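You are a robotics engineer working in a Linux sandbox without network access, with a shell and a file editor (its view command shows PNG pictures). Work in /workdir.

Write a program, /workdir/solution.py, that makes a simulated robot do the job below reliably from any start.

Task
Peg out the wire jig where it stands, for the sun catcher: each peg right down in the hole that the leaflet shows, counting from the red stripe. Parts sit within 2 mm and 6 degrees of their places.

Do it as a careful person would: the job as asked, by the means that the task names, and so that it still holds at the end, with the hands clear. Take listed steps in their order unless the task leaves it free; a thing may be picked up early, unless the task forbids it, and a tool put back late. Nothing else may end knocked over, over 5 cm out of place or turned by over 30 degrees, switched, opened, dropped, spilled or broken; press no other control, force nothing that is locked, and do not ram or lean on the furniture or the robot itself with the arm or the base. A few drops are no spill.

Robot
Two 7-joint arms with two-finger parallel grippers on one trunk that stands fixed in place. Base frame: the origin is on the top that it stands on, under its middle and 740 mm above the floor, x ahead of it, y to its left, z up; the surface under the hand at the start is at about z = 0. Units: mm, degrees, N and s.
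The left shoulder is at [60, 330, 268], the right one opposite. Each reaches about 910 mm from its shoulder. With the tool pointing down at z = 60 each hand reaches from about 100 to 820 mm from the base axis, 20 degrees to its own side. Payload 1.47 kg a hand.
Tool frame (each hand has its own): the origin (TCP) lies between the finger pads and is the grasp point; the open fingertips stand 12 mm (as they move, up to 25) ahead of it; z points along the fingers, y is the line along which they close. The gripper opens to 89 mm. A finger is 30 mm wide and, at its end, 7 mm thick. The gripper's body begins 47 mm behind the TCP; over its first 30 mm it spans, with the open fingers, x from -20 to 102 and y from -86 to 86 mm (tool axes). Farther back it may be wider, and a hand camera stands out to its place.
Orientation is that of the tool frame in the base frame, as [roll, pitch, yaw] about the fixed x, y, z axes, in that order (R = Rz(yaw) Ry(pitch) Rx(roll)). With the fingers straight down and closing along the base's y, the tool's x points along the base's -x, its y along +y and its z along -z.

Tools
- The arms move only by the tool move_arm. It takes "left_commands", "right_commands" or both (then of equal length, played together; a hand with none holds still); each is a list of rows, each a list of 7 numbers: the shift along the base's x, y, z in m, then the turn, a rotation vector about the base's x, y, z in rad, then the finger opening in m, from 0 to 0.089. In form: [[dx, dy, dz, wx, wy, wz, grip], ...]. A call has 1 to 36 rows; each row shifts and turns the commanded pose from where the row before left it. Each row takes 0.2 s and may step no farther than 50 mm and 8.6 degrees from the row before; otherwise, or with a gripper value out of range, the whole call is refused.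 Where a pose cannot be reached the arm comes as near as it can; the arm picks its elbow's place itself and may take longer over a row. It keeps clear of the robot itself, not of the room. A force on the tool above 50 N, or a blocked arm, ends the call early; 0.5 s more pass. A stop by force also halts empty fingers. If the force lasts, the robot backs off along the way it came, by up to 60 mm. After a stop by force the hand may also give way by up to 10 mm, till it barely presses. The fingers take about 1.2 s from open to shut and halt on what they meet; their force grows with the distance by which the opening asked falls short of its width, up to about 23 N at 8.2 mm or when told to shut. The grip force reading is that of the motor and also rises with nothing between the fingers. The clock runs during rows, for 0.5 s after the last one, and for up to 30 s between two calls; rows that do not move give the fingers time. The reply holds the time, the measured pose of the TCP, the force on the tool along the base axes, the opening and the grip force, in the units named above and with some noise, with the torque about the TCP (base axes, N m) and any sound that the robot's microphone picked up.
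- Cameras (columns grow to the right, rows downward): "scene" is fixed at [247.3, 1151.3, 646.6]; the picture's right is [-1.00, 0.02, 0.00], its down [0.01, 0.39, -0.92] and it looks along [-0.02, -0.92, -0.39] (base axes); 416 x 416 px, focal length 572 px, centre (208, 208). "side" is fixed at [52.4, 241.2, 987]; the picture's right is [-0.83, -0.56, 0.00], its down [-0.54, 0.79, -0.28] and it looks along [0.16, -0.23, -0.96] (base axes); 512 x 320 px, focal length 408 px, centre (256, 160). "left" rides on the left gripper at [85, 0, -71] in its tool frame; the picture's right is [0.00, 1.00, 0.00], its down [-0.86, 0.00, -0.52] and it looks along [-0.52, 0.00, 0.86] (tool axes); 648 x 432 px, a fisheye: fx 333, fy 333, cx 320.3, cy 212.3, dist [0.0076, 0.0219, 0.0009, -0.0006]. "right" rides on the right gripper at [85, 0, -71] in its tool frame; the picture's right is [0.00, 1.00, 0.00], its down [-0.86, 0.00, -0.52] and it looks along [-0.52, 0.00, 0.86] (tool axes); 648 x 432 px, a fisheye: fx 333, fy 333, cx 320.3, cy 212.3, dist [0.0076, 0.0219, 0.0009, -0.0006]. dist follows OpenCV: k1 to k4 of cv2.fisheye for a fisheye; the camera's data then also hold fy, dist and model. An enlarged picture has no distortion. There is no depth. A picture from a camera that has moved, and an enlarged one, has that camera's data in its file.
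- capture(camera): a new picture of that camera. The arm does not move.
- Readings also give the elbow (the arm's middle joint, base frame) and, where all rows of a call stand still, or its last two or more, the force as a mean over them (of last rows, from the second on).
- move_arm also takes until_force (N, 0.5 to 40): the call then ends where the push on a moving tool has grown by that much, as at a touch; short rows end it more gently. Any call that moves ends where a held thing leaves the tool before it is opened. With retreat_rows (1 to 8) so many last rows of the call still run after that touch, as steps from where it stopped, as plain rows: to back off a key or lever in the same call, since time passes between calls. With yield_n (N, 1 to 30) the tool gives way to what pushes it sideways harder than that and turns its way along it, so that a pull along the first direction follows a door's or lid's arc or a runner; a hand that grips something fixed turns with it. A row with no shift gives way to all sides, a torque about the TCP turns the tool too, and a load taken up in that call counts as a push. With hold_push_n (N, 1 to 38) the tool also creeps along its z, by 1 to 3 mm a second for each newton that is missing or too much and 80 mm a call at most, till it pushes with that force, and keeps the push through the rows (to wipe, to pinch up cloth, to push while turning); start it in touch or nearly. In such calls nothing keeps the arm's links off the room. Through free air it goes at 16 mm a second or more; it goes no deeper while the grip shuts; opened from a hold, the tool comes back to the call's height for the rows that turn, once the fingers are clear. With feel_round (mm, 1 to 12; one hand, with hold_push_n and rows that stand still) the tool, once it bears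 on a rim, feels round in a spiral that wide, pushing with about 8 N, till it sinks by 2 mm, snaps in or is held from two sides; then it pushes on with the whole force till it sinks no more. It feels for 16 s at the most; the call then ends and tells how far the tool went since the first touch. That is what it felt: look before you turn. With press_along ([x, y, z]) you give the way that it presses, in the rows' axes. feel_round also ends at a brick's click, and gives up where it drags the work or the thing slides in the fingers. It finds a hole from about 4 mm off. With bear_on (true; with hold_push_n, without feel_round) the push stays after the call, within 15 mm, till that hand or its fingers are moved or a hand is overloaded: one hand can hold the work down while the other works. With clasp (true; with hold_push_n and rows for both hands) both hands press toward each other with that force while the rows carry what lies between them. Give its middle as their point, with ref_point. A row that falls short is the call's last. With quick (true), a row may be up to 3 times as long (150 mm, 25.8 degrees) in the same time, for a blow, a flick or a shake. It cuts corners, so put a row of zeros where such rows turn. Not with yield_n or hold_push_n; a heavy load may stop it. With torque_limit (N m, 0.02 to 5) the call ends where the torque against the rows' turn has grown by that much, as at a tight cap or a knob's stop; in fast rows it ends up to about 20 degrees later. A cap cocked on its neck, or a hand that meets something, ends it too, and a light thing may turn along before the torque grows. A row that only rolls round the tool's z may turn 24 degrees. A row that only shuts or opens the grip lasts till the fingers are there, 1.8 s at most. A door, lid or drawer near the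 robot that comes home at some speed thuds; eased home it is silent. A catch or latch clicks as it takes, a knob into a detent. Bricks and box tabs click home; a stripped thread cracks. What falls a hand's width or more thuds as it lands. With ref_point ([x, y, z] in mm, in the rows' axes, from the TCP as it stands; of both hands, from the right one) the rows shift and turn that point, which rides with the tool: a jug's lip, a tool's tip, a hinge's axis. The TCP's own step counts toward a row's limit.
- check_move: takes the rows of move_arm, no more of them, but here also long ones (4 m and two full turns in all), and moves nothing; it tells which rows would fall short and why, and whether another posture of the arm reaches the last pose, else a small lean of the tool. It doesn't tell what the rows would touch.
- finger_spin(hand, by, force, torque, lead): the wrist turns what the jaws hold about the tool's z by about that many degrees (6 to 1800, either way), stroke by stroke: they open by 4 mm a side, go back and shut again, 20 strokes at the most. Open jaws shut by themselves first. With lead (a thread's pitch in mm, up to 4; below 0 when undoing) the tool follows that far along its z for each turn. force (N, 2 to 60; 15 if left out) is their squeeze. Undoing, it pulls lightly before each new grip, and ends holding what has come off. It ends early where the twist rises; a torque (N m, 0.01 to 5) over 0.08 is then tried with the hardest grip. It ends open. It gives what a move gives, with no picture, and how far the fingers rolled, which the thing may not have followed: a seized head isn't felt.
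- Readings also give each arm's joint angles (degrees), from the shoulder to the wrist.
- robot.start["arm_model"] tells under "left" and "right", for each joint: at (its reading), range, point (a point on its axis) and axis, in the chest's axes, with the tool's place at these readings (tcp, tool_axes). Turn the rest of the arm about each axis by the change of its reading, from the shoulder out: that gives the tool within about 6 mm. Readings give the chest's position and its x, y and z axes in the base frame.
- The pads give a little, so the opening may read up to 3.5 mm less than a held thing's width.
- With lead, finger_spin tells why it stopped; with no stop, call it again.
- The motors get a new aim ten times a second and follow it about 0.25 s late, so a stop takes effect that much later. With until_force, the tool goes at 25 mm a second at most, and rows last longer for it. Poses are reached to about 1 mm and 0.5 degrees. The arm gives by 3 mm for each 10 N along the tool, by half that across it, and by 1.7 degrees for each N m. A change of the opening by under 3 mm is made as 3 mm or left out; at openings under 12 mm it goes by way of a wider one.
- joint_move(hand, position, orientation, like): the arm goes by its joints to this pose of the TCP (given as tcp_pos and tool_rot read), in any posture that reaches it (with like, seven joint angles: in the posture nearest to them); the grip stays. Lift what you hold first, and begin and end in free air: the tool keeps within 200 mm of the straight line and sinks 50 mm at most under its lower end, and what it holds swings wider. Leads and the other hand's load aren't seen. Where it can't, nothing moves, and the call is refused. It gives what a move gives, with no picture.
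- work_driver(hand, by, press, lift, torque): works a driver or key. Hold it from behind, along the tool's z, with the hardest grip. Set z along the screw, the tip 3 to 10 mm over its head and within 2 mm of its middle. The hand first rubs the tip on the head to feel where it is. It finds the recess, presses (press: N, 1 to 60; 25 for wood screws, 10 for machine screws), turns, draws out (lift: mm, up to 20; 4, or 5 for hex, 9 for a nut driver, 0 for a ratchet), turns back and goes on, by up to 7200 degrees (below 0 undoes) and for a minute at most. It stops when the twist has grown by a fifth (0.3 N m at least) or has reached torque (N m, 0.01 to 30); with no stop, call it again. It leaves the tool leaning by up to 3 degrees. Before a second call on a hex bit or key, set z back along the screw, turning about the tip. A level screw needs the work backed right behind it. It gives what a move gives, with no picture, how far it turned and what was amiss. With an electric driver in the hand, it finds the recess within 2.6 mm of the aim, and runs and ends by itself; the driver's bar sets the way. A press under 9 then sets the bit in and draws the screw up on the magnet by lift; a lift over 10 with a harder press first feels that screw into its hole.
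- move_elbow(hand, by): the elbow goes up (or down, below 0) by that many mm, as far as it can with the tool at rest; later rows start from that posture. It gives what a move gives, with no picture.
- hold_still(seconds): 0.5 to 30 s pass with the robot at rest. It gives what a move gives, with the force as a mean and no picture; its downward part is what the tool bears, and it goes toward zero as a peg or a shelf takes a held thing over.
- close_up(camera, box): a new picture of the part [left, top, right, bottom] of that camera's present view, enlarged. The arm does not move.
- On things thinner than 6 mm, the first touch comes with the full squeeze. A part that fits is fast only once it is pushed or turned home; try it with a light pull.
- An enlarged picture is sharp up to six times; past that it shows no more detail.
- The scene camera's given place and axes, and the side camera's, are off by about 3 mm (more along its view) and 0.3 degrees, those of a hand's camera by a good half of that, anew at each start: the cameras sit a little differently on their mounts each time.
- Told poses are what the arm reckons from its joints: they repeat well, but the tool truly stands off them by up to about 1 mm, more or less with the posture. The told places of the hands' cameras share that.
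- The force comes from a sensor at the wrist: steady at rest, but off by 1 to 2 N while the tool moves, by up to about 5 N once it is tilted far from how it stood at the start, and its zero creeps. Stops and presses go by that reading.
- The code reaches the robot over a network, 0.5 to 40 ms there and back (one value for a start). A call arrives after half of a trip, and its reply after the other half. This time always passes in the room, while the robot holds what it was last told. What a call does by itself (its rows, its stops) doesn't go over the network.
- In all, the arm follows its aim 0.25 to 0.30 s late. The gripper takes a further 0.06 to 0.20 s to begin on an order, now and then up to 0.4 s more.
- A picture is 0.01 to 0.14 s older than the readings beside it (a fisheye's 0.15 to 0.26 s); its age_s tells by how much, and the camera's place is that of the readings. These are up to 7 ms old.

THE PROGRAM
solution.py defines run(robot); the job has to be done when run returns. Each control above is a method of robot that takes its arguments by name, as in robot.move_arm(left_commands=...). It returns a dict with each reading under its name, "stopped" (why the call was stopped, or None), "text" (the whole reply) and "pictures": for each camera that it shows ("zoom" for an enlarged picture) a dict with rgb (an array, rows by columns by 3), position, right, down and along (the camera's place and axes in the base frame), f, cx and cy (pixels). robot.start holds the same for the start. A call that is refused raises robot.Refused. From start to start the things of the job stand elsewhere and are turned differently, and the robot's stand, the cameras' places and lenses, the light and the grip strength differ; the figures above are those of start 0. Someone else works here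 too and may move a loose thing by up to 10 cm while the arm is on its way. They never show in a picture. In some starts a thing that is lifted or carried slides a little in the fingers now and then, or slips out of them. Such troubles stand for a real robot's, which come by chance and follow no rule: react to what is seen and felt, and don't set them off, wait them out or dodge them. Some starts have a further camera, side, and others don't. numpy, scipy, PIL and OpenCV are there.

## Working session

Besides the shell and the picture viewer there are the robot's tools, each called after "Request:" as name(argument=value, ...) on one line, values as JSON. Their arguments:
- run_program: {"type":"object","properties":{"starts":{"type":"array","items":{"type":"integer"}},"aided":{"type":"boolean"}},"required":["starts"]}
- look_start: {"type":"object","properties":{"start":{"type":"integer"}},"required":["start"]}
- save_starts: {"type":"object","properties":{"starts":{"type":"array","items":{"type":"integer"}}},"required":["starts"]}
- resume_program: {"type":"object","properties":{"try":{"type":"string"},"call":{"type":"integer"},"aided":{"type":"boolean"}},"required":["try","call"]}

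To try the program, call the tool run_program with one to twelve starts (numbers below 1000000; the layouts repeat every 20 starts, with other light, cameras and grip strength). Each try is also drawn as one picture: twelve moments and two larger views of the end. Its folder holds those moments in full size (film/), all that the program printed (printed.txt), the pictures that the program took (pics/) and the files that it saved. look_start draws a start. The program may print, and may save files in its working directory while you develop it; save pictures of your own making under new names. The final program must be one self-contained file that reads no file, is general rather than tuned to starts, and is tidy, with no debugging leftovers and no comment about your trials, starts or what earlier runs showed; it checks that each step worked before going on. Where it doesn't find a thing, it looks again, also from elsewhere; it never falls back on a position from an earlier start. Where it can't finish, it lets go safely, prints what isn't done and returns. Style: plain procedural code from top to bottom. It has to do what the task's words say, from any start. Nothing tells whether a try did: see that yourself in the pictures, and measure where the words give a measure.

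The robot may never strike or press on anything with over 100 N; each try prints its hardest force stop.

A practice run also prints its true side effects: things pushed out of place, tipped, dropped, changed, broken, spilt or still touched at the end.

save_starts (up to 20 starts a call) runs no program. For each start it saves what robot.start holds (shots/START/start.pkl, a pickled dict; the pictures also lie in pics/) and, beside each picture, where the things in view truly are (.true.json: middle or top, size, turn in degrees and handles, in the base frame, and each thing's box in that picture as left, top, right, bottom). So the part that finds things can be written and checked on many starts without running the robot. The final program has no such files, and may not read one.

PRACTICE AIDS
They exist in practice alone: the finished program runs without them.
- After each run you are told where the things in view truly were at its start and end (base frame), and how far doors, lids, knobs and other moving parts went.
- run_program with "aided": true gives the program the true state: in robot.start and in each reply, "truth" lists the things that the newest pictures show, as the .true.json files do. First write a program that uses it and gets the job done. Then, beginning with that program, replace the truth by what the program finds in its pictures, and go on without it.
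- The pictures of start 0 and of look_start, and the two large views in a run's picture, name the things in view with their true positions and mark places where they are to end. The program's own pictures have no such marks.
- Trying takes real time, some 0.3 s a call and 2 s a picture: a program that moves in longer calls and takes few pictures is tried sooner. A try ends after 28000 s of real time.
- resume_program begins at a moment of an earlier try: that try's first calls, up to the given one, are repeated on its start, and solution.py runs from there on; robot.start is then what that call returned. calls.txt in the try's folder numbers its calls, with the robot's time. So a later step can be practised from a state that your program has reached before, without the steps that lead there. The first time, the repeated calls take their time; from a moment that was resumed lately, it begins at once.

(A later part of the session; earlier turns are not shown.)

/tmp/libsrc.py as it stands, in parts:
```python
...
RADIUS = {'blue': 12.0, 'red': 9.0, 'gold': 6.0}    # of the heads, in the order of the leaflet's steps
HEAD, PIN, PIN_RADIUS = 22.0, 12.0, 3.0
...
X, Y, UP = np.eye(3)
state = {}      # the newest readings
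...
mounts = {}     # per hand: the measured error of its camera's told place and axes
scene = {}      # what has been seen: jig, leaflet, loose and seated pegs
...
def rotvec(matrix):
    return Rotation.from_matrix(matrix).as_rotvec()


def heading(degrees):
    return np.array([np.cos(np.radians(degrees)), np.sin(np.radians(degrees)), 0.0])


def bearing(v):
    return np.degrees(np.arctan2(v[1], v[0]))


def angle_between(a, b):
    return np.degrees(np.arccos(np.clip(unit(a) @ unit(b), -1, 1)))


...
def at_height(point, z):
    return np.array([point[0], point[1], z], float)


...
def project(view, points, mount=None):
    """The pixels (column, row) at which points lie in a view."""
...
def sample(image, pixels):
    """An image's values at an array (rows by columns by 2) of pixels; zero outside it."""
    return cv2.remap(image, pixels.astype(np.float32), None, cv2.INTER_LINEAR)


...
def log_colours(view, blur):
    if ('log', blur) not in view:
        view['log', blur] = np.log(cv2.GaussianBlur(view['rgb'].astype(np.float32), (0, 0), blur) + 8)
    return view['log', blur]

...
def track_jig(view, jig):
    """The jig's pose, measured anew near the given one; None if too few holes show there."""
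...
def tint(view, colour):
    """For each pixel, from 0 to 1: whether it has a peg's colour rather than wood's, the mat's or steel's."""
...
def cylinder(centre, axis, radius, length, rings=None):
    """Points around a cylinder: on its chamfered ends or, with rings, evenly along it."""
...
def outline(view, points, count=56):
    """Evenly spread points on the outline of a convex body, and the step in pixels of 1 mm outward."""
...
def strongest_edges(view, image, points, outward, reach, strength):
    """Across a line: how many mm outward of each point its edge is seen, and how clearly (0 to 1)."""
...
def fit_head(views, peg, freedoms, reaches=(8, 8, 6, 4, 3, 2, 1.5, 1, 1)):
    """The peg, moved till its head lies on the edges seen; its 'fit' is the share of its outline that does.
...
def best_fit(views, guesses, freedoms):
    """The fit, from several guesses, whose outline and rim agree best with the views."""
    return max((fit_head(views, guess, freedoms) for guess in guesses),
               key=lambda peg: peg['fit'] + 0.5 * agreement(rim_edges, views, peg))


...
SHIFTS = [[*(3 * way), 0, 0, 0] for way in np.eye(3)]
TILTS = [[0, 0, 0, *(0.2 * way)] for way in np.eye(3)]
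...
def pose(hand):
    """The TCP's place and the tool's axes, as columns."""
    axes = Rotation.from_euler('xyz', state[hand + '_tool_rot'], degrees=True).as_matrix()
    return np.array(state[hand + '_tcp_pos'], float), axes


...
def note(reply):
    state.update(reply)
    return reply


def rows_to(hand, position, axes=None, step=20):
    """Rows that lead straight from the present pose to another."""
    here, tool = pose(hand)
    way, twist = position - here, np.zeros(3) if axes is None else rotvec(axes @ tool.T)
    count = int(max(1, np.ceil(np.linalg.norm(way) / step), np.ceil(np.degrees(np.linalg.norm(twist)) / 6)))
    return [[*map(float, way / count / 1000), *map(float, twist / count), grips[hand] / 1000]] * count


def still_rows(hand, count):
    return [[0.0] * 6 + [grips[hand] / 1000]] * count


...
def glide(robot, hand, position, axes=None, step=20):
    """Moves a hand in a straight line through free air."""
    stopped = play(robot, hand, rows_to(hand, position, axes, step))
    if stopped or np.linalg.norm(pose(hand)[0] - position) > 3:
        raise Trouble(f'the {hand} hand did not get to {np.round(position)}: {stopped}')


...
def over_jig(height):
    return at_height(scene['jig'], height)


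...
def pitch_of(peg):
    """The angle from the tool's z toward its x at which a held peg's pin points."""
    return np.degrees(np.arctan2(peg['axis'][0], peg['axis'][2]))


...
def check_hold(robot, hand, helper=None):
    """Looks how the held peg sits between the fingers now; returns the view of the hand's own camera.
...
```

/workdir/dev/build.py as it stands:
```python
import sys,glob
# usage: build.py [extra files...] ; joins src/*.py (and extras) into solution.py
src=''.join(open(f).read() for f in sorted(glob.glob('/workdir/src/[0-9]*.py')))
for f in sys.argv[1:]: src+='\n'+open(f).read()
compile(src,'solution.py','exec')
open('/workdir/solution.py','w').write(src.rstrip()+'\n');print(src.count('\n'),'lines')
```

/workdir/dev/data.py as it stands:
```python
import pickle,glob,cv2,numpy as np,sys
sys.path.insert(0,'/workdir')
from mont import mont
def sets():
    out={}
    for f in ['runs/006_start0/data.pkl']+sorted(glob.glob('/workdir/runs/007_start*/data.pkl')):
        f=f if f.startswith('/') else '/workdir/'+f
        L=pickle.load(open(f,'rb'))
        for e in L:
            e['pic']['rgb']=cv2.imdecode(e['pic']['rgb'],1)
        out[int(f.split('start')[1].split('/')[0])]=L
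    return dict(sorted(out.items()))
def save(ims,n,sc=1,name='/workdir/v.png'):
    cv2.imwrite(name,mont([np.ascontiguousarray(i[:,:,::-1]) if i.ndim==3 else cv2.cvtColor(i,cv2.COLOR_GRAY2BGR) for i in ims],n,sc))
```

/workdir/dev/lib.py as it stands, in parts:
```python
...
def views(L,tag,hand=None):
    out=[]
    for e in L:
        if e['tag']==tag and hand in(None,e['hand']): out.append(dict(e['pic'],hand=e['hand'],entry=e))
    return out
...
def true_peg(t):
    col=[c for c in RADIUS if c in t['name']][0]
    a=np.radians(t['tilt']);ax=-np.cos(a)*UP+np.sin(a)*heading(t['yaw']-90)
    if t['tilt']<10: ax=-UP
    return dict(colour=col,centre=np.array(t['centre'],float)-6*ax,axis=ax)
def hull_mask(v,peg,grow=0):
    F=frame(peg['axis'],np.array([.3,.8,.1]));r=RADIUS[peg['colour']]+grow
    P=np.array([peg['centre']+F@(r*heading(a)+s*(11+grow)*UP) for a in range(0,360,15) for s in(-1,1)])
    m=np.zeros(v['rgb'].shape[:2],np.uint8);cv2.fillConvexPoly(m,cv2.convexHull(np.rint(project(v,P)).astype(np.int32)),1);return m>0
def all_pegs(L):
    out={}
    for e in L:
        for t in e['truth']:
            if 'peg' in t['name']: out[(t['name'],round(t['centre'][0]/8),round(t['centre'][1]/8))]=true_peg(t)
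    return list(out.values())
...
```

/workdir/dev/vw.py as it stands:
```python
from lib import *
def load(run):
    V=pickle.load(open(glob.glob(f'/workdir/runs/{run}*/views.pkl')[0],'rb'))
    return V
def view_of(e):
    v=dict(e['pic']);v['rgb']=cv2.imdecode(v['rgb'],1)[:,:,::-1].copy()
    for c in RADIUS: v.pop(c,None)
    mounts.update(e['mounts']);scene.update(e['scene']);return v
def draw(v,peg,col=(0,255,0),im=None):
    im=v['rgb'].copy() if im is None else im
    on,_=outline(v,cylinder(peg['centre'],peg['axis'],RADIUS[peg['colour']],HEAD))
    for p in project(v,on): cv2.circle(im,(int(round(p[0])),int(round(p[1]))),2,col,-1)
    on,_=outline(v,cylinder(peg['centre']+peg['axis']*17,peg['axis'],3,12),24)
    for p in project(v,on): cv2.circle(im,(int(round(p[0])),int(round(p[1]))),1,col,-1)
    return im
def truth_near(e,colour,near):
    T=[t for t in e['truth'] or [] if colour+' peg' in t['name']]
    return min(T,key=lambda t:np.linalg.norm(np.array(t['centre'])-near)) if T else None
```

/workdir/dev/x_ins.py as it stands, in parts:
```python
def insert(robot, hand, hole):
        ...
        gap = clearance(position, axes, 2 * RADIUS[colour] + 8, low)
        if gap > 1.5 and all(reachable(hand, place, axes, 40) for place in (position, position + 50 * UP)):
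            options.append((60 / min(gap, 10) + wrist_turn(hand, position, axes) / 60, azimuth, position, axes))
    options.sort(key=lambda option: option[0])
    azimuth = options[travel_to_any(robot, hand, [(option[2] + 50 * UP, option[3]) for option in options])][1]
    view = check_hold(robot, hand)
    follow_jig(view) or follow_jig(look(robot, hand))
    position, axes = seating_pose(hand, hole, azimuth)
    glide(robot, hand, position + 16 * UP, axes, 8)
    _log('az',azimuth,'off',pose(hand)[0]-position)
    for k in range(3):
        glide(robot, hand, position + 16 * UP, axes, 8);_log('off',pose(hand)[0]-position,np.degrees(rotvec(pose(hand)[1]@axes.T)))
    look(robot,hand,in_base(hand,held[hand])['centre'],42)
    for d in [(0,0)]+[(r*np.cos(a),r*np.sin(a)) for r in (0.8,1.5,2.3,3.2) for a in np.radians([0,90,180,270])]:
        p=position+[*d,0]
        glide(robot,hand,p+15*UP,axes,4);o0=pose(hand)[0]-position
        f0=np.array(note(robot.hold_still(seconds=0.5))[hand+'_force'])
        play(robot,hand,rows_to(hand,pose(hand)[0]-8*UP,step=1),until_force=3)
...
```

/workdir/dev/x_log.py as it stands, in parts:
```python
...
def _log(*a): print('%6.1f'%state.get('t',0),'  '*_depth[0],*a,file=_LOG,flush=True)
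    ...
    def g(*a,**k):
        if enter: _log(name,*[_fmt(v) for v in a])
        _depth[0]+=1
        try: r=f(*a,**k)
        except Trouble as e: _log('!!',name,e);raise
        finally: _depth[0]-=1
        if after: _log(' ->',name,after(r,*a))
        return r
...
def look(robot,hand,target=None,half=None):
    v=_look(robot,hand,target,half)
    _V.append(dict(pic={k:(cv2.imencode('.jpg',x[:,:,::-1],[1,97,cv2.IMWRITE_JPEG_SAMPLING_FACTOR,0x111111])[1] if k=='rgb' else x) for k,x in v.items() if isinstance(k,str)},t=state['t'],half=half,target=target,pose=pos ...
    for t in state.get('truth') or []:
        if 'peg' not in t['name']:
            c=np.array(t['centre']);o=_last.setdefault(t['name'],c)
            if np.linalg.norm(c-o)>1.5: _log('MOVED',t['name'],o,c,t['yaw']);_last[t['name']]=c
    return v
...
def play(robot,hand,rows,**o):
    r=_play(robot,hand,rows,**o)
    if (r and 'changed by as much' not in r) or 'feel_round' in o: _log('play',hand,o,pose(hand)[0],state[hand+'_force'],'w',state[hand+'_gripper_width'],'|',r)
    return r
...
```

View /workdir/runs/011_start3/film.png

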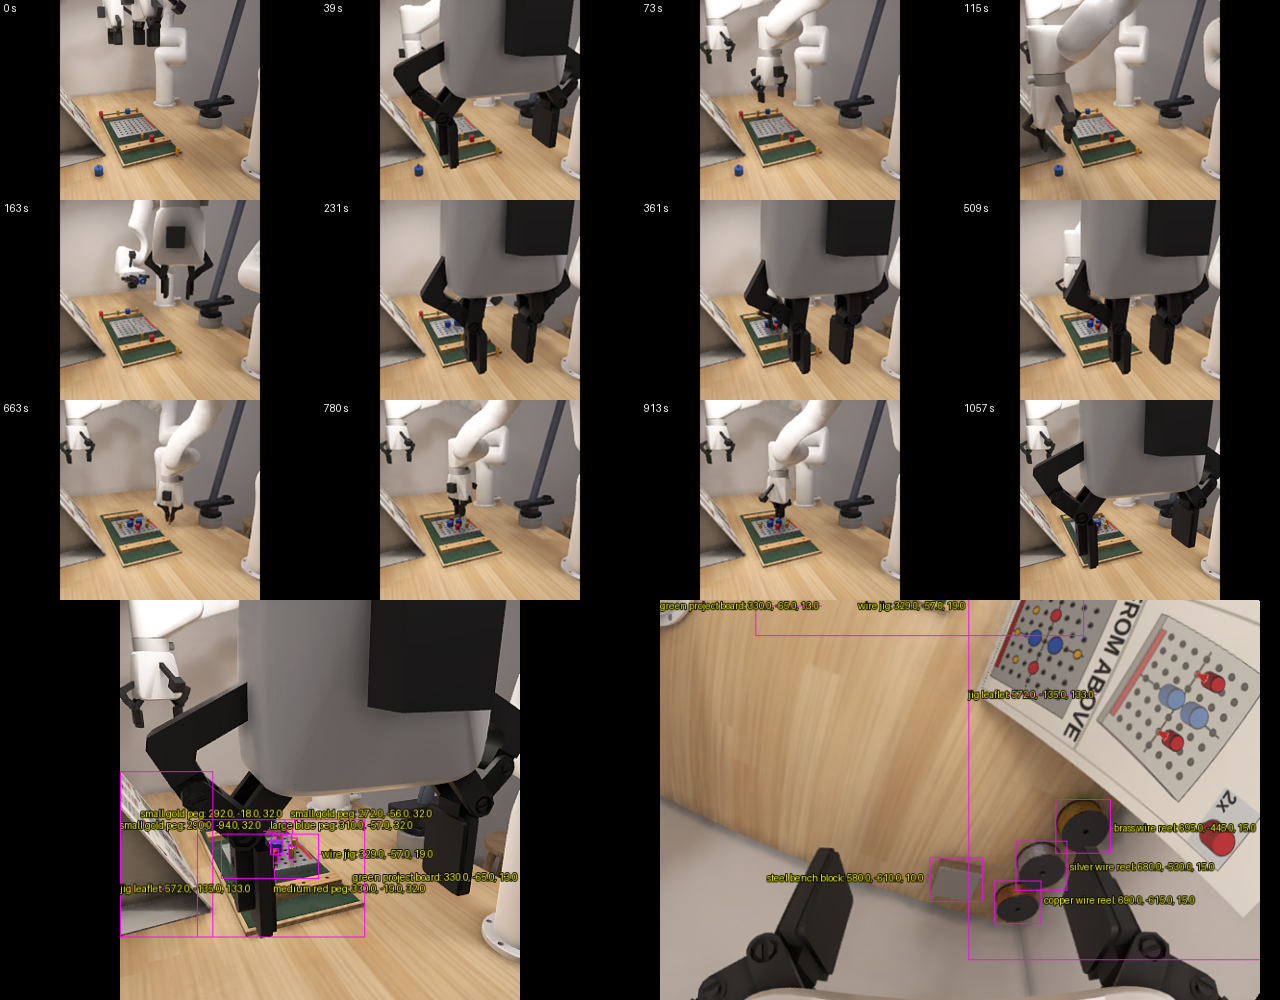

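```bash
cd /workdir; for s in 4 9; do grep -A32 "check_hold #17" runs/012_start$s/log.txt | cut -c1-200; done; python - <<'E'
import pickle,numpy as np
for s in range(20):
    st=pickle.load(open(f'/workdir/shots/{s}/start.pkl','rb'));print(s,{k:np.round(v['position']).astype(int).tolist() for k,v in st['pictures'].items() if k in('scene','side')},end='; ')
E
```

```text
  98.2     -> check_hold #17 left c[-1.  -0.  20.8] pitch -0.0 fit 0.89 w 24.1 free 0.0 true d[-0.5 -0.5 -0.7] tilt 0
  98.2     -> follow_jig (True, array([330. , -15.5,  -0.2,  26.8]))
 100.8    az 330 off [-0.7 -1.3 15.5]
 101.6    off [ 0.5 -0.2 16.4] [-0.  -0.2  0. ]
 102.3    off [-0.6  0.2 16.4] [0.  0.2 0. ]
 103.0    off [ 0.5 -0.3 15.3] [-0.  -0.2  0. ]
 108.0    try [0 0] [-0.6  0.  14.9] -> [-0.1  0.   7.1] 
 115.5    try [0.8 0. ] [ 0.6  0.  15.3] -> [ 0.3 -0.2 10.3] pressed [ 0.4 -0.5 10.2] F [-2.5  1.4  3.5] M [-10. 100.  10.]
 122.8    try [0.  0.8] [ 0.6  0.7 15.4] -> [ 0.6  0.1 10. ] pressed [0.3 0.2 2.7] F [-0.4 -3.   1.4] M [-110.  -10.   10.]
 130.7    try [-0.8  0. ] [ 0.1 -0.2 15. ] -> [-0.1  0.2 10. ] pressed [-0.1  0.1  0.7] F [1.7 0.1 0.6] M [-30. -50.  10.]
 138.3    try [-0.  -0.8] [-0.  -0.3 14.2] -> [ 0.7 -0.7 10.7] pressed [ 0.9 -0.6 10.6] F [-1.3  1.9  5.1] M [60. 30. 10.]
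 145.4    try [1.5 0. ] [ 1.  -0.4 14.7] -> [ 0.7 -0.7 10.7] pressed [ 0.8 -0.8 10.6] F [-1.6  1.5  5.1] M [60. 30. 10.]
 152.8    try [0.  1.5] [-0.2  1.6 15.4] -> [ 0.3  0.8 10.1] pressed [ 0.3  0.8 10. ] F [-1.5 -1.   4.2] M [-60.  20.  10.]
 160.2    try [-1.5  0. ] [-1.3 -0.3 15.2] -> [-0.4 -0.5 10.4] pressed [-0.6 -0.6 10.4] F [1.3 1.1 4.6] M [ 80. -50.  10.]
 167.2    try [-0.  -1.5] [ 0.4 -1.4 15.2] -> [ 0.5 -1.6 11.3] pressed [ 0.6 -1.1 10.6] F [-0.6  2.3  4. ] M [80.  0. 10.]
 174.4    try [2.3 0. ] [ 1.6  0.1 14.7] -> [ 1.3 -0.1 10.9] pressed [ 1.  -0.2 10. ] F [-3.2  0.1  4.8] M [ 10. 100.  10.]
 181.3    try [0.  2.3] [-0.5  3.  14.6] -> [-0.1  2.9 11.5] pressed [ 0.1  2.5 11.5] F [-0.7  1.1  4.9] M [50. 50. 10.]
 188.5    try [-2.3  0. ] [-2.5  0.3 15.7] -> [-2.1  0.3 11.7] pressed [-1.7 -0.4 11.5] F [0.  1.2 4.3] M [ 80. -10.   0.]
 195.9    try [-0.  -2.3] [ 0.1 -2.3 16. ] -> [ 0.2 -1.4 11. ] pressed [ 0.4 -1.5 10.9] F [-0.6  3.3  4.3] M [120.  40.   0.]
 202.8    try [3.2 0. ] [ 2.7  0.8 14.6] -> [ 2.7  0.2 11.5] pressed [ 3.2 -0.1 11.5] F [-0.8 -0.3  4.4] M [30. 30. 10.]
 210.1    try [0.  3.2] [-0.4  3.3 14.5] -> [ 0.2  3.2 11.4] pressed [ 0.6  2.8 11.4] F [-1.   0.9  4.8] M [ 60. -20.  10.]
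 217.3    try [-3.2  0. ] [-3.3  0.2 14.5] -> [-3.3  0.1 11.7] pressed [-3.  -0.3 11.7] F [-0.9  1.2  4.8] M [40. 10.  0.]
 224.4    try [-0.  -3.2] [-0.  -3.6 14.7] -> [ 0.1 -3.8 11.5] pressed [ 0.4 -4.  11.5] F [-0.6 -0.2  4.3] M [-10.  20.  10.]
 227.4     -> check_hold #20 left c[-1.  -0.  20.7] pitch -0.0 fit 0.90 w 24.1 free 0.0 true d[-0.4 -0.9 -0.8] tilt 1
 227.4  free_hands 
 229.0    put_down  left
 236.1         short by 23.1 F [0.0, 0.0, 0.0] True
 247.8  cpu 4
 106.0     -> check_hold #17 left c[-1.2 -0.  20.1] pitch 0.0 fit 0.84 w 23.9 free 0.0 true d[ 0.8 -0.2 -0.8] tilt 1
 106.0     -> follow_jig (True, array([329.8,  34.7,  -0.1,  27. ]))
 107.7    az 150 off [-0.  -0.5 15.5]
 109.3    off [-0.6 -0.1 16.5] [ 0.2  0.3 -0.4]
 110.1    off [ 0.3 -0.3 15.4] [-0.  -0.2  0.1]
 110.9    off [-1.  -0.2 16.3] [-0.  -0.2  0.1]
 116.0    try [0 0] [ 0.8  0.4 15.1] -> [0.8 0.3 6.8] 
 121.2    try [0.8 0. ] [ 0.7 -0.6 15.5] -> [ 0.7 -0.   7.9] 
 126.6    try [0.  0.8] [-0.2  1.  14.5] -> [-0.   0.6  7.6] 
 131.8    try [-0.8  0. ] [ 0.2 -0.4 15.3] -> [ 0.1 -0.4  7.2] 
 139.5    try [-0.  -0.8] [-0.6 -0.9 14.5] -> [-0.2 -0.6  9.9] pressed [-0.  -0.4  2.1] F [0.  0.1 0.3] M [60. 30.  0.]
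 147.6    try [1.5 0. ] [ 1.9 -0.3 15.2] -> [ 1.4 -0.2  9.8] pressed [ 1.2 -0.6  9.4] F [-2.2  1.1  4.8] M [ 10. 110.   0.]
 155.3    try [0.  1.5] [-0.5  1.5 14.8] -> [0.1 1.  9.9] pressed [0.2 1.1 9.9] F [-0.4 -2.1  3.7] M [-80. -20.   0.]
 162.9    try [-1.5  0. ] [-1.6 -0.1 15.4] -> [-0.8 -0.5 10.2] pressed [-0.8 -0.8 10.1] F [2.1 0.9 4.5] M [ 40. -90.   0.]
 170.4    try [-0.  -1.5] [ 1.  -1.6 14.5] -> [ 0.7 -0.8  9.9] pressed [ 1.  -0.8  9.7] F [-0.3  3.3  3.6] M [110.  50.   0.]
 178.0    try [2.3 0. ] [ 2.1 -0.2 15.5] -> [ 1.4 -0.6 10.1] pressed [ 1.5 -0.8 10.1] F [-3.4 -0.4  3.4] M [-10. 140.   0.]
 185.2    try [0.  2.3] [ 0.1  2.2 14.2] -> [ 0.1  3.2 11.4] pressed [ 0.5  2.7 11.4] F [-0.3  0.8  3.6] M [30. 70.  0.]
 192.8    try [-2.3  0. ] [-2.4 -0.1 15.1] -> [-2.2 -0.2 11.2] pressed [-2.  -0.5 11.2] F [-0.9  0.7  3.2] M [30. 40. 10.]
 200.0    try [-0.  -2.3] [-0.5 -2.7 15.3] -> [ 0.5 -2.4 11.3] pressed [-0.  -2.6 11.3] F [-0.5  1.1  5.4] M [40. 30.  0.]
 207.6    try [3.2 0. ] [ 4.   0.7 15.9] -> [ 4.3  0.1 11.4] pressed [ 4.6 -0.2 11.4] F [0.4 0.1 1.6] M [-20. -30.   0.]
 215.3    try [0.  3.2] [ 0.4  3.5 15. ] -> [ 0.9  3.3 11.1] pressed [ 0.5  2.9 11.1] F [0.5 0.5 3.3] M [50. 40.  0.]
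 223.1    try [-3.2  0. ] [-3.1  0.5 14.9] -> [-3.2  0.3 11.3] pressed [-3.   0.1 11.3] F [-1.1  0.8  3.1] M [ 70.  10. -10.]
 230.6    try [-0.  -3.2] [-0.4 -3.5 15.5] -> [-0.2 -3.5 11.2] pressed [-0.  -3.7 11.2] F [-0.4  0.5  3. ] M [20. 20.  0.]
 233.7     -> check_hold #20 left c[-1.2  0.  19.7] pitch 0.0 fit 0.68 w 23.9 free 0.0 true d[ 0.3 -0.5 -0.5] tilt 0
 233.7  free_hands 
 235.4    put_down  left
 243.1         short by 22.2 F [0.2, -0.2, 0.5] True
 255.1  cpu 3
0 {'scene': [247, 1151, 647], 'side': [52, 241, 987]}; 1 {'scene': [430, 771, 383], 'side': [-358, -527, 522]}; 2 {'scene': [-29, 940, 474], 'side': [68, 2, 1020]}; 3 {'scene': [549, 674, 371], 'side': [17, 118, 944]}; 4 {'scene': [287, 695, 491], 'side': [-106, -104, 1286]}; 5 {'scene': [-93, 4, 792], 'side': [35, 71, 1107]}; 6 {'scene': [514, 1185, 680], 'side': [23, 189, 1022]}; 7 {'scene': [123, 992, 382], 'side': [-39, -63, 995]}; 8 {'scene': [301, 970, 351], 'side': [13, 28, 1053]}; 9 {'scene': [356, 828, 488], 'side': [50, 184, 1002]}; 10 {'scene': [146, 766, 383], 'side': [-107, 149, 942]}; 11 {'scene': [259, 637, 494], 'side': [74, -143, 959]}; 12 {'scene': [500, 901, 323], 'side': [-84, -28, 987]}; 13 {'scene': [163, 1332, 388], 'side': [-68, -150, 1014]}; 14 {'scene': [477, 988, 489], 'side': [9, 25, 1015]}; 15 {'scene': [586, 815, 350], 'side': [-169, -55, 1269]}; 16 {'scene': [162, 954, 405], 'side': [-301, -312, 747]}; 17 {'scene': [433, 1145, 574], 'side': [-128, 190, 968]}; 18 {'scene': [564, 1426, 665], 'side': [74, 62, 1004]}; 19 {'scene': [179, 792, 331], 'side': [39, 65, 962]}; 
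```

```bash
cd /workdir && python - <<'E'
s=open('dev/x_ins.py').read()
i=s.index("    glide(robot, hand, position + 16 * UP, axes, 8)\n")
s=s[:i]+'''    def jig():
        glide(robot,hand,position+45*UP,axes,8);j=track_jig(look(robot,hand,over_jig(27),80),scene['jig']);return j
    _log('jig',jig());np.set_printoptions(precision=2)
    for V in (4,2,3,1):
      for d in [(r*np.cos(a),r*np.sin(a)) for r,a in zip((1.2,1.8,1.5,1.8,1.2),np.radians([0,90,180,270,45]))]:
        p=position+[*d,0]
        glide(robot,hand,p+15*UP,axes,4);o0=pose(hand)[0]-position
        f0=np.array(note(robot.hold_still(seconds=0.5))[hand+'_force']);t0=state['t']
        play(robot,hand,rows_to(hand,pose(hand)[0]-8*UP,step=1),until_force=3)
        o1=pose(hand)[0]-position;s=''
        if state['stopped']:
            if V==1: play(robot,hand,rows_to(hand,pose(hand)[0]-13*UP,step=1),until_force=15)
            if V==2: play(robot,hand,still_rows(hand,10),hold_push_n=8,yield_n=1)
            if V==3: play(robot,hand,rows_to(hand,pose(hand)[0]-2*UP,step=.2),hold_push_n=8,yield_n=1)
            if V==4:
                shift=np.zeros(3)
                for k in range(6):
                    play(robot,hand,[[*map(float,shift/1000),0,0,0,0]]+still_rows(hand,4),hold_push_n=6,bear_on=True)
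                    F=np.array(state[hand+'_force'])-f0;s+=' %s'%F[:2].round(1)
                    if pose(hand)[0][2]<position[2]+8: break
                    shift=0.2*at_height(F,0)
            note(robot.hold_still(seconds=0.5));s+=' end %s F %s rot %s'%(pose(hand)[0]-position,np.array(state[hand+'_force'])-f0,np.degrees(rotvec(pose(hand)[1]@axes.T)))
        _log('V',V,np.array(d),'->',o1,s,'%.1fs'%(state['t']-t0))
        play(robot,hand,rows_to(hand,at_height(pose(hand)[0],position[2]+15),step=3))
      _log('jig',jig())
    look(robot,hand);check_hold(robot,hand)
    raise robot.Refused('end of experiment')
'''
open('dev/x_ins.py','w').write(s)
E
python dev/build.py dev/x_log.py dev/x_ins.py
```

```text
1458 lines
```

Request:
run_program(starts=[4], aided=true)

```text
start 4: the program ran to its end; ended at 497 s after 381 calls; force stops 0; side effects: none; picture: runs/013_start4/film.png
truly, at the start (base frame, mm): large blue peg middle [398.0, 130.0, 30.0], turned -90.0 degrees; large blue peg middle [308.0, -160.0, 30.0], turned -90.0 degrees; medium red peg middle [307.0, 99.0, 28.0], turned 147.0 degrees; medium red peg middle [426.0, -232.0, 28.0], turned -49.0 degrees; small gold peg middle [270.0, 101.0, 28.0], turned 81.0 degrees; small gold peg middle [362.0, 95.0, 28.0], turned -28.0 degrees; small gold peg middle [263.0, -160.0, 30.0], turned -90.0 degrees; small gold peg middle [353.0, -160.0, 30.0], turned -90.0 degrees; jig leaflet middle [594.0, -81.0, 133.0], turned -87.0 degrees; wire jig middle [330.0, -15.0, 19.0], turned -90.0 degrees; green project board middle [330.0, -15.0, 13.0], turned -90.0 degrees
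truly, at the end (base frame, mm): large blue peg middle [167.0, -89.0, 17.0], turned 0.0 degrees; large blue peg middle [308.0, -160.0, 30.0], turned -90.0 degrees; medium red peg middle [307.0, 99.0, 28.0], turned 147.0 degrees; medium red peg middle [426.0, -232.0, 28.0], turned -49.0 degrees; small gold peg middle [270.0, 101.0, 28.0], turned 81.0 degrees; small gold peg middle [362.0, 95.0, 28.0], turned -28.0 degrees; small gold peg middle [263.0, -160.0, 30.0], turned -90.0 degrees; small gold peg middle [353.0, -160.0, 30.0], turned -90.0 degrees; beeswax cake middle [585.0, 510.0, 7.0], turned 90.0 degrees; brass wire reel middle [695.0, -395.0, 15.0], turned 90.0 degrees; steel bench block middle [580.0, -560.0, 10.0], turned 98.0 degrees; silver wire reel middle [680.0, -480.0, 15.0], turned 90.0 degrees; jig leaflet middle [594.0, -81.0, 133.0], turned -87.0 degrees; copper wire reel middle [690.0, -565.0, 15.0], turned 90.0 degrees
Taking stock: the left hand did not get to [311. -14.  72.]: None.
Stopping: end of experiment.
Not done: the blue peg for row 3 from the stripe, hole 4 from the left.
Not done: the blue peg for row 5 from the stripe, hole 4 from the left.
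Not done: the red peg for row 4 from the stripe, hole 6 from the left.
Not done: the red peg for row 4 from the stripe, hole 2 from the left.
Not done: the gold peg for row 1 from the stripe, hole 4 from the left.
Not done: the gold peg for row 2 from the stripe, hole 6 from the left.
Not done: the gold peg for row 2 from the stripe, hole 2 from the left.
Not done: the gold peg for row 7 from the stripe, hole 4 from the left.
```

```bash
cd /workdir && for s in 4; do grep -A42 "check_hold #17" runs/013_start$s/log.txt | cut -c1-220; done
```

```text
  99.4     -> check_hold #17 left c[ 0.1  0.  19.3] pitch 0.0 fit 0.94 w 24.1 free 0.0 true d[-0.5 -0.3 -0.4] tilt 0
  99.4     -> follow_jig (True, array([330. , -15.7,  -0.3,  27.1]))
 102.0    jig [330.1 -15.6  -0.3  26.9]
 114.4    V 4 [1.2 0. ] -> [ 0.52 -0.81 10.3 ]  [-3.3  1.9] [-2.5  0.7] [-2.2  0.7] [-0.5  0.4] end [ 0.22 -0.21 -0.2 ] F [0.  2.2 7.5] rot [ 0.26 -0.15  0.1 ] 9.2s
 122.2    V 4 [0.  1.8] -> [ 0.02  1.99 11.9 ]  [-0.2 -3.4] end [0.12 0.49 2.9 ] F [ 1.  -3.6  1.6] rot [-0.36 -0.02 -0.5 ] 4.3s
 134.6    V 4 [-1.5  0. ] -> [-1.38  0.49 11.5 ]  [-0.5  4.1] [0.  3.1] [0.2 2.9] [2.7 0.5] end [-0.28  1.79  2.8 ] F [2.7 0.5 1.2] rot [-0.37 -0.25  0.1 ] 8.9s
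 150.1    V 4 [-0.  -1.8] -> [ 0.32 -2.51 12.1 ]  [-1.5  0.4] [-0.2  0.1] [-0.1  0.2] [0.1 0.2] [-0.2  0.1] [-0.2  0.2] end [ 0.82 -3.31 11.9 ] F [-0.1  0.   6.1] rot [ 0.04 -0.14  0.1 ] 11.9s
 161.9    V 4 [0.85 0.85] -> [ 0.62  0.49 11.2 ]  [-2.1  2. ] [-2.4  1. ] [-2.4  2.8] [ 0.2 -0.3] end [-0.38  1.29 -0.2 ] F [-1.7  2.4  7.6] rot [ 0.09 -0.05  0.  ] 8.9s
 166.0    MOVED wire jig [330. -15.  19.] [329. -13.  19.] -90.0
 166.0    jig [329.35 -14.18  -0.62  26.85]
 174.7    V 2 [1.2 0. ] -> [ 1.72 -0.11 11.8 ]  end [ 2.02 -0.71 11.6 ] F [ 0.6 -0.2  6.5] rot [-0.65 -0.32  0.1 ] 5.5s
 183.2    V 2 [0.  1.8] -> [-0.58  1.69  9.7 ]  end [-0.08  1.79 -0.2 ] F [-1.   1.3 10.1] rot [-0.29 -0.3  -0.3 ] 5.6s
 192.3    V 2 [-1.5  0. ] -> [-1.48 -0.21 11.7 ]  end [-0.88 -1.11 11.8 ] F [0.3 0.  8.9] rot [-0.24 -0.21  0.3 ] 5.4s
 200.3    V 2 [-0.  -1.8] -> [ 0.12 -2.31 11.4 ]  end [ 0.42 -2.71 11.4 ] F [0.4 0.1 8.5] rot [-0.05 -0.09 -0.3 ] 5.1s
 208.4    V 2 [0.85 0.85] -> [ 0.12  1.09 11.  ]  end [-1.28  2.79 -0.3 ] F [-1.2  1.5  9. ] rot [0.19 0.12 0.2 ] 5.2s
 212.7    jig [328.5  -12.19  -1.22  26.97]
 221.3    V 3 [1.2 0. ] -> [ 0.42  0.09 11.5 ]  end [ 1.72 -1.51 11.7 ] F [0.5 0.7 8.8] rot [-0.68 -0.18 -0.3 ] 5.4s
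 223.2    !! fill_hole the left hand did not get to [311. -14.  72.]: None
 223.2  free_hands 
 224.7    put_down  left
 232.1         short by 22.1 F [0.1, 0.2, 0.0] True
 244.7     -> follow_jig (True, array([328.33, -12.09,  -1.23,  26.87]))
 244.7     -> follow_jig (True, array([328.26, -12.1 ,  -1.23,  27.1 ]))
 244.7   -> review 0
 259.7   -> survey ({'foot': array([496.64, -91.4 ,   0.  ]), 'yaw': np.float64(3.0)}, ['b[171. -54.  27.]', 'b[ 307. -161.   39.]', 'r[ 425. -233.   34.]', 'r[308.  99.  35.]', 'g[363.  95.  35.]', 'g[ 352. -161.   39.]
 259.7  fill_hole  blue (-1, 0)
 267.9     -> inspect blue c[170.02 -54.81  22.87] a[   0    0 -100] f0.67 true d[-0.02  0.81  0.13] tilt 0
 276.8         short by 0.4 F [0.2, -0.2, -0.4] False
 282.0       -> check_hold #30 left c[ 0.8   0.   20.02] pitch -0.1 fit 0.78 w 24.1 free 0.0 true d[0.46 0.13 0.08] tilt 0
 282.0     -> pick ('left', 'az-0/z[   0    1 -100]')
 285.1     -> check_hold #31 left c[ 0.68  0.   20.36] pitch -0.1 fit 0.97 w 24.1 free 0.0 true d[ 0.23 -0.28 -0.16] tilt 1
 285.1     -> follow_jig (True, array([328.17, -12.26,  -1.25,  26.9 ]))
 287.7    jig [327.91 -12.36  -1.24  26.92]
 295.4    V 4 [1.2 0. ] -> [ 0.41  0.33 10.64]  [-2.9  0.1] end [0.11 0.23 0.04] F [-4.3  0.3  4.9] rot [-0.07 -0.12 -0.1 ] 4.5s
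 303.5    V 4 [0.  1.8] -> [-0.09  0.73  9.44]  [ 1.9 -2.4] end [-0.39  0.43 -0.26] F [ 1.1 -0.9  5.9] rot [-0.14 -0.24 -0.2 ] 4.8s
 311.6    V 4 [-1.5  0. ] -> [-1.19  0.33 10.94]  [0.3 2.9] end [-0.99  1.03 -0.26] F [-0.3  4.2  3.2] rot [ 0.22 -0.04  0.4 ] 4.4s
 327.2    V 4 [-0.  -1.8] -> [ 0.31 -0.57 11.34]  [-1.4  2.5] [-0.4  2.9] [-0.3  2.7] [-1.4  3.1] [-1.5  1.5] [-0.1  1.4] end [-0.69  0.43 10.04] F [-0.1  1.4  5.7] rot [-0.14 -0.24 -0.1 ] 12.1s
 334.6    V 4 [0.85 0.85] -> [-0.19  0.93 10.14]  [-3.3  0. ] end [-0.19  0.83 -0.36] F [-4.4  1.2  4.4] rot [ 0.05  0.22 -0.2 ] 4.7s
 338.9    MOVED wire jig [329. -13.  19.] [328. -11.  19.] -91.0
 338.9    jig [327.92 -11.46  -1.48  26.93]
 347.5    V 2 [1.2 0. ] -> [ 0.51  0.03 10.34]  end [ 0.11  0.43 -0.26] F [-1.1  0.5  8.9] rot [-0.1  -0.03 -0.2 ] 5.4s
 356.8    V 2 [0.  1.8] -> [-0.19  1.43 10.04]  end [-0.49  1.53 -0.56] F [-0.2  0.3  9.1] rot [-0.17 -0.15 -0.2 ] 5.6s
 365.8    V 2 [-1.5  0. ] -> [-1.59  0.23 11.54]  end [-1.19 -0.07 11.54] F [ 0.6 -0.2  6.5] rot [-0.29 -0.08 -0.1 ] 5.3s
```

```bash
cd /workdir && cat > /tmp/a.py <<'E'
import sys;sys.path.insert(0,'dev')
from vw import *
ims=[]
def add(v,c,box=None):
    t=np.dstack([(tint(v,c)*255).astype(np.uint8)]*3);im=v['rgb']
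    if box is not None:
        x,y=np.clip(box,130,518).astype(int);im=im[y-130:y+130,x-130:x+130];t=t[y-130:y+130,x-130:x+130]
    ims.extend([cv2.resize(im,(390,390)),cv2.resize(t,(390,390))])
V=load('011_start3')
for k in (44,50,79):
    e=V[k];v=view_of(e);h=v['hand'];p,a=e['pose'];g=e['held'][h];add(v,g['colour'],project(v,p+a@g['centre']))
V0=load('011_start0')
for k in (145,200):
    e=V0[k];v=view_of(e);h=v['hand'];p,a=e['pose'];g=e['held'][h];add(v,g['colour'],project(v,p+a@g['centre']))
R=[e for e in V0 if e['half']==85 and 955<e['t']<970]
for e in R: add(view_of(e),'gold')
R=[e for e in V if e['half']==70 and 705<e['t']<717]
for e in R: add(view_of(e),'gold',np.array([324,324]))
save(ims,6,0.8)
E
python /tmp/a.py
```

```text
(no output)
```

View /workdir/v.png

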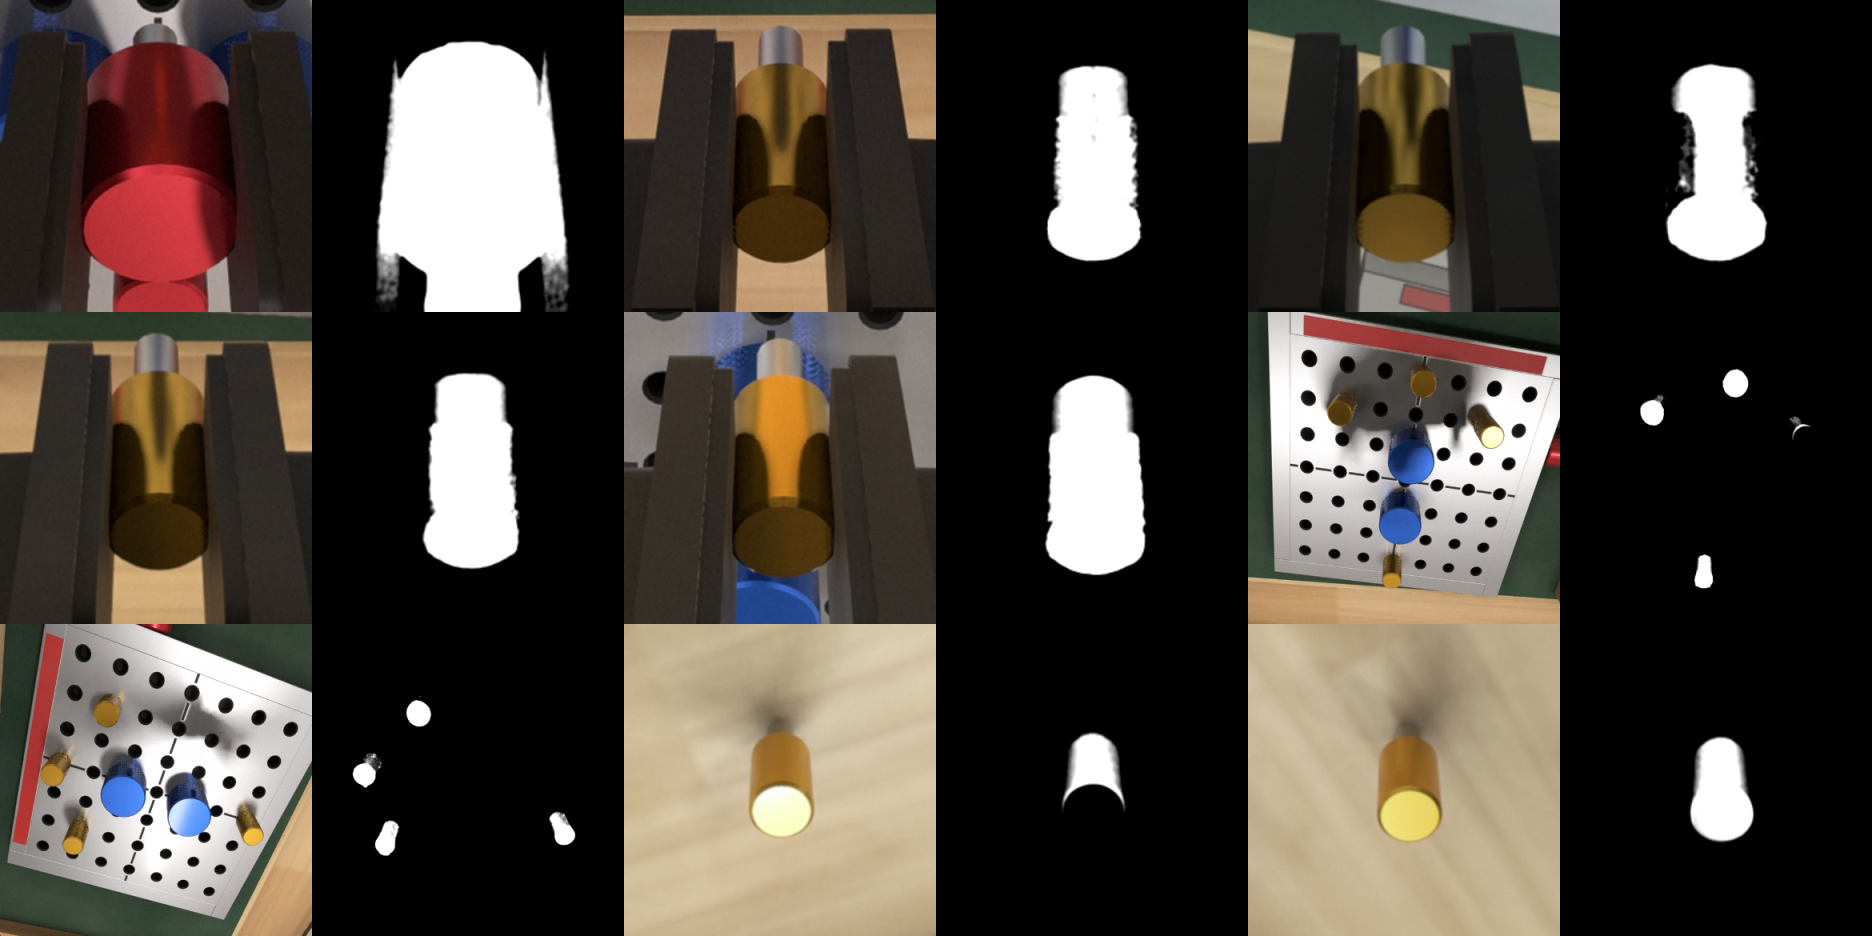

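```bash
cd /workdir && cat > /tmp/a.py <<'E'
import sys;sys.path.insert(0,'dev')
from vw import *
import matplotlib
E
cat > /tmp/e.py <<'E'
import sys;sys.path.insert(0,'dev')
from vw import *
G=[];B=[]
def take(v,pegs):
    c=log_colours(v,0.6 if 'dist' in v else 1.2);m=np.zeros(c.shape[:2],bool);big=m.copy()
    for p in pegs:
        if np.linalg.norm(p['centre']-v['position'])>500 or (p['centre']-v['position'])@v['along']<30: continue
        big|=hull_mask(v,p,4)
        if p['colour']=='gold': m|=hull_mask(v,p,-2)
    br=c[...,1]>np.log(205+8)
    G.append(c[m&br][::3]);B.append(c[~big&br][::29])
for r in ('011_start0','011_start3','011_start4'):
    for e in load(r):
        if e['held'] or e['half']==95: continue
        v=view_of(e);take(v,[true_peg(t) for t in e['truth'] if 'peg' in t['name']])
D=sets();M=pickle.load(open('dev/mounts.pkl','rb'))
for s,L in D.items():
    mounts.update(M[s][0])
    for v in views(L,'peg')+views(L,'calibzoom'): take(v,all_pegs(L))
G=np.concatenate(G);B=np.concatenate(B);print(len(G),len(B))
ims=[]
for lo,hi in ((205,225),(225,240),(240,256)):
    im=np.zeros((400,500,3),np.uint8)
    for X_,ch in ((B,2),(G,0)):
        x=X_[(np.exp(X_[:,1])-8>=lo)&(np.exp(X_[:,1])-8<hi)]
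        H=np.histogram2d(x[:,0]-x[:,1],x[:,1]-x[:,2],(400,500),((-.1,.3),(0,1)))[0]
        im[...,ch]=np.clip(np.log1p(cv2.GaussianBlur(H,(0,0),1.5)*10)*60,0,255)
    im[::50,:,1]=70;im[:,::50,1]=70;ims.append(im)
save(ims,3,1.2)
E
python /tmp/e.py
```

```text
71931 484872
```

View /workdir/v.png

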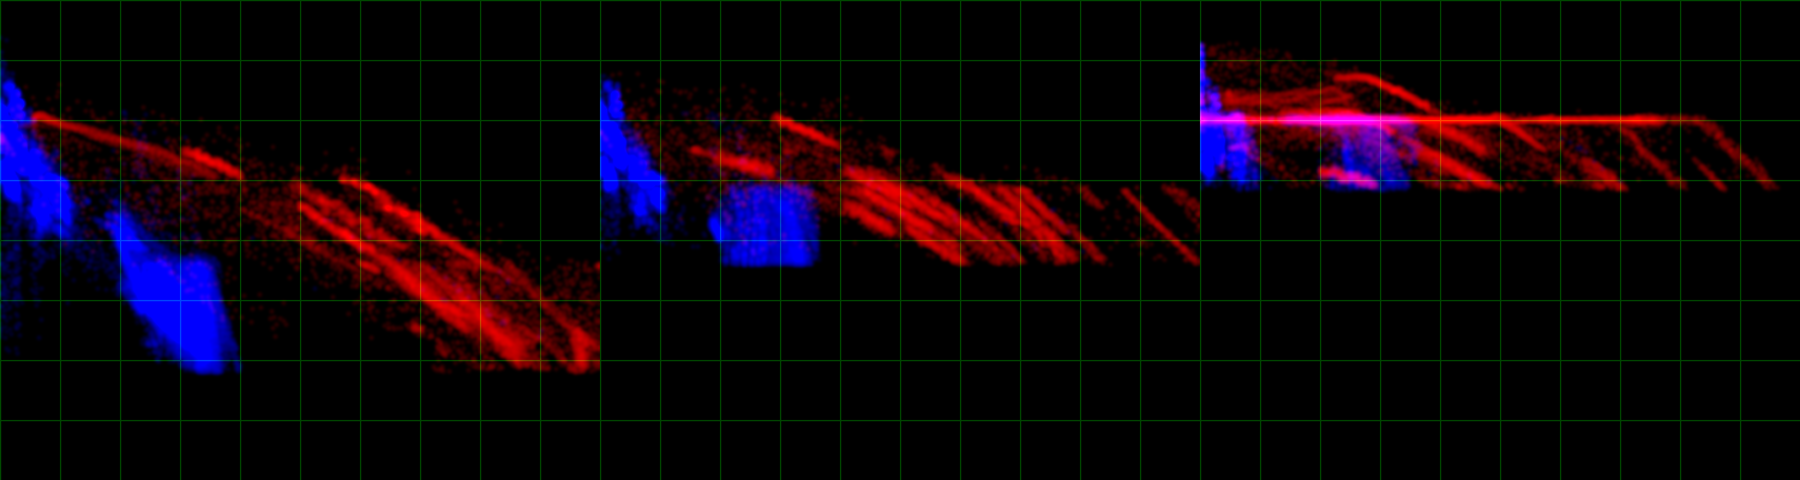

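```bash
cd /workdir && cat > /tmp/f.py <<'E'
import sys;sys.path.insert(0,'dev')
from vw import *
import lib
Q=dict(g=0,r=2)
def outline_edges(view, peg, reach):
    def strength(profiles):
        fade=-10 * ndimage.gaussian_filter1d(profiles[...,3], 2, axis=1, order=1, mode='nearest')
        if reach>Q['r'] or not Q['g']: return fade
        ch=20*np.linalg.norm(ndimage.gaussian_filter1d(profiles[...,:3], 2, axis=1, order=1, mode='nearest'),axis=2)
        return np.minimum(ch,Q['g'])*Q.get('w',1)+np.maximum(fade,0)*Q.get('f',1)
    k='both',peg['colour']
    if k not in view: view[k]=np.dstack([log_colours(view,1.2),tint(view,peg['colour'])]).astype(np.float32)
    points, outward = outline(view, cylinder(peg['centre'], peg['axis'], RADIUS[peg['colour']], HEAD))
    return strongest_edges(view, view[k], points, outward, reach, strength)
lib.outline_edges=outline_edges
def cover(view,peg):
    px=project(view,cylinder(peg['centre'],peg['axis'],RADIUS[peg['colour']]*.6,HEAD,7));return sample(tint(view,peg['colour']),px[None]).mean()
D=sets();M=pickle.load(open('dev/mounts.pkl','rb'))
cases=[]
for s,L in D.items():
    V=views(L,'peg')
    for a,b in zip(V[::2],V[1::2]): cases.append((M[s][0],[a,b],true_peg(a['entry']['peg']),a['entry']['peg']))
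rev=[];hold=[]
for r in ('010','011_start0','011_start3','011_start4'):
  V=load(r);seen=set()
  for k,e in enumerate(V[:-1]):
    if e['half']==70 and V[k+1]['half']==70:
        T=[t for t in V[k+1]['truth'] if 'peg' in t['name']];t=min(T,key=lambda t:np.linalg.norm(np.array(t['centre'])-e['target']))
        key=tuple(np.round(np.array(t['centre'])/3))
        if key in seen: continue
        seen.add(key);cases.append((e['mounts'],[view_of(e),view_of(V[k+1])],true_peg(t),t))
    if r!='010' and e['half']==85 and V[k+1]['half']==85 and e['t']>100:
        vs=[view_of(e),view_of(V[k+1])]
        for t in e['truth']:
            if 'peg' in t['name'] and t['centre'][2]==32 and ('r',t['centre'][0],t['centre'][1],round(bearing(e['pose'][1][:,0]))) not in seen:
                seen.add(('r',t['centre'][0],t['centre'][1],round(bearing(e['pose'][1][:,0]))));rev.append((e['mounts'],vs,true_peg(t),t))
    if r!='010' and e['half']==42 and e['held'] and e['pic']['hand'] in e['held'] and abs(pitch_of(e['held'][e['pic']['hand']]))<5:
        g=e['held'][e['pic']['hand']];p,a=e['pose'];hold.append((e['mounts'],[view_of(e)],dict(g,centre=p+a@g['centre'],axis=a@g['axis']),a))
print(len(cases),len(rev),len(hold))
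for q in (dict(g=0),dict(g=1,r=2),dict(g=2,r=2),dict(g=3,r=2,f=.5),dict(g=2,r=4)):
    Q.update(f=1);Q.update(q);print(q)
    for name,cs in (('loose',cases),('rev',rev)):
        E=[]
        for m,vs,t,T in cs:
            mounts.update(m);scene['jig']=np.array([0,0,0,27.])
            if name=='rev': f=lib.fit_head(vs,t,SHIFTS,(2,1.5,1,1))
            elif T['tilt']<10: f=lib.fit_head(vs,dict(t,centre=t['centre']+[2,-2,2]),SHIFTS+TILTS)
            else: f=lib.best_fit(vs,[dict(t,centre=np.array(T['centre'])+[2.,-2,2],axis=heading(a)) for a in range(0,180,30)]+[dict(t,axis=UP)],SHIFTS+TILTS)
            d=min((f['centre']+s*6*f['axis']-T['centre'] for s in(1,-1)),key=np.linalg.norm);tl=np.degrees(np.arcsin(abs(f['axis'][2])))-abs(T['tilt']-90)
            off=lib.fit_head(vs,dict(t,centre=t['centre']+[25,0,0]),SHIFTS,(2,1.5,1,1))
            E.append([*d,tl,f['fit'],np.mean([cover(v,f) for v in vs]),off['fit']])
        E=np.array(E);print(' ',name,'mean',np.mean(E,0),'sd',np.std(E,0),'max',np.abs(E).max(0),'min fit,cover',E[:,4:6].min(0))
    E=[]
    for m,vs,t,a in hold:
        mounts.update(m);x,y,z=a.T;fr=[[*w,0,0,0] for w in(y,3*z)]+[[0,0,0,*(.2*y)]]
        f=lib.fit_head(vs,t,fr,(4,3,2,1.5,1,1));E.append([*((f['centre']-t['centre'])@a)[1:],angle_between(f['axis'],t['axis']),f['fit'],cover(vs[0],f)])
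    E=np.array(E);print('  hold mean',np.mean(E,0),'sd',np.std(E,0),'max',np.abs(E).max(0),'min',E[:,3:].min(0))
E
time python /tmp/f.py
```

```text
Shell command timed out.
Tool interaction exceeded 880.0 seconds.
```

```bash

```

```text
(no output)
```

```bash
cd /workdir; free -m; ps aux --sort=-%mem | head -5 | cut -c1-160; ls -la runs/010_start4/views.pkl runs/011_start*/views.pkl; ls /tmp/f.py; df -h /workdir | tail -1
```

```text
               total        used        free      shared  buff/cache   available
Mem:            3984         286        3797          13          48        3697
Swap:              0           0           0
USER       PID %CPU %MEM    VSZ   RSS TTY      STAT START   TIME COMMAND
root         1  0.3  0.3  66960 12708 ?        S<Ll 01:28   0:43 /process_api --firecracker-init --addr 0.0.0.0:2024 --max-ws-buffer-size 32768 --block-local-co
agent     3538  0.0  0.1   5392  4268 ?        Ss   05:23   0:00 bash /dev/fd/3
agent     3553  0.0  0.1   7112  4236 ?        R    05:23   0:00 ps aux --sort=-%mem
-rw-r--r-- 1 agent agent 83056372 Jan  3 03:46 runs/010_start4/views.pkl
-rw-r--r-- 1 agent agent 31610707 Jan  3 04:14 runs/011_start0/views.pkl
-rw-r--r-- 1 agent agent 23456901 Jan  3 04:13 runs/011_start3/views.pkl
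-rw-r--r-- 1 agent agent 12853799 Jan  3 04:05 runs/011_start4/views.pkl
/tmp/f.py
/dev/vda        252G  2.6G   79G   4% /
```

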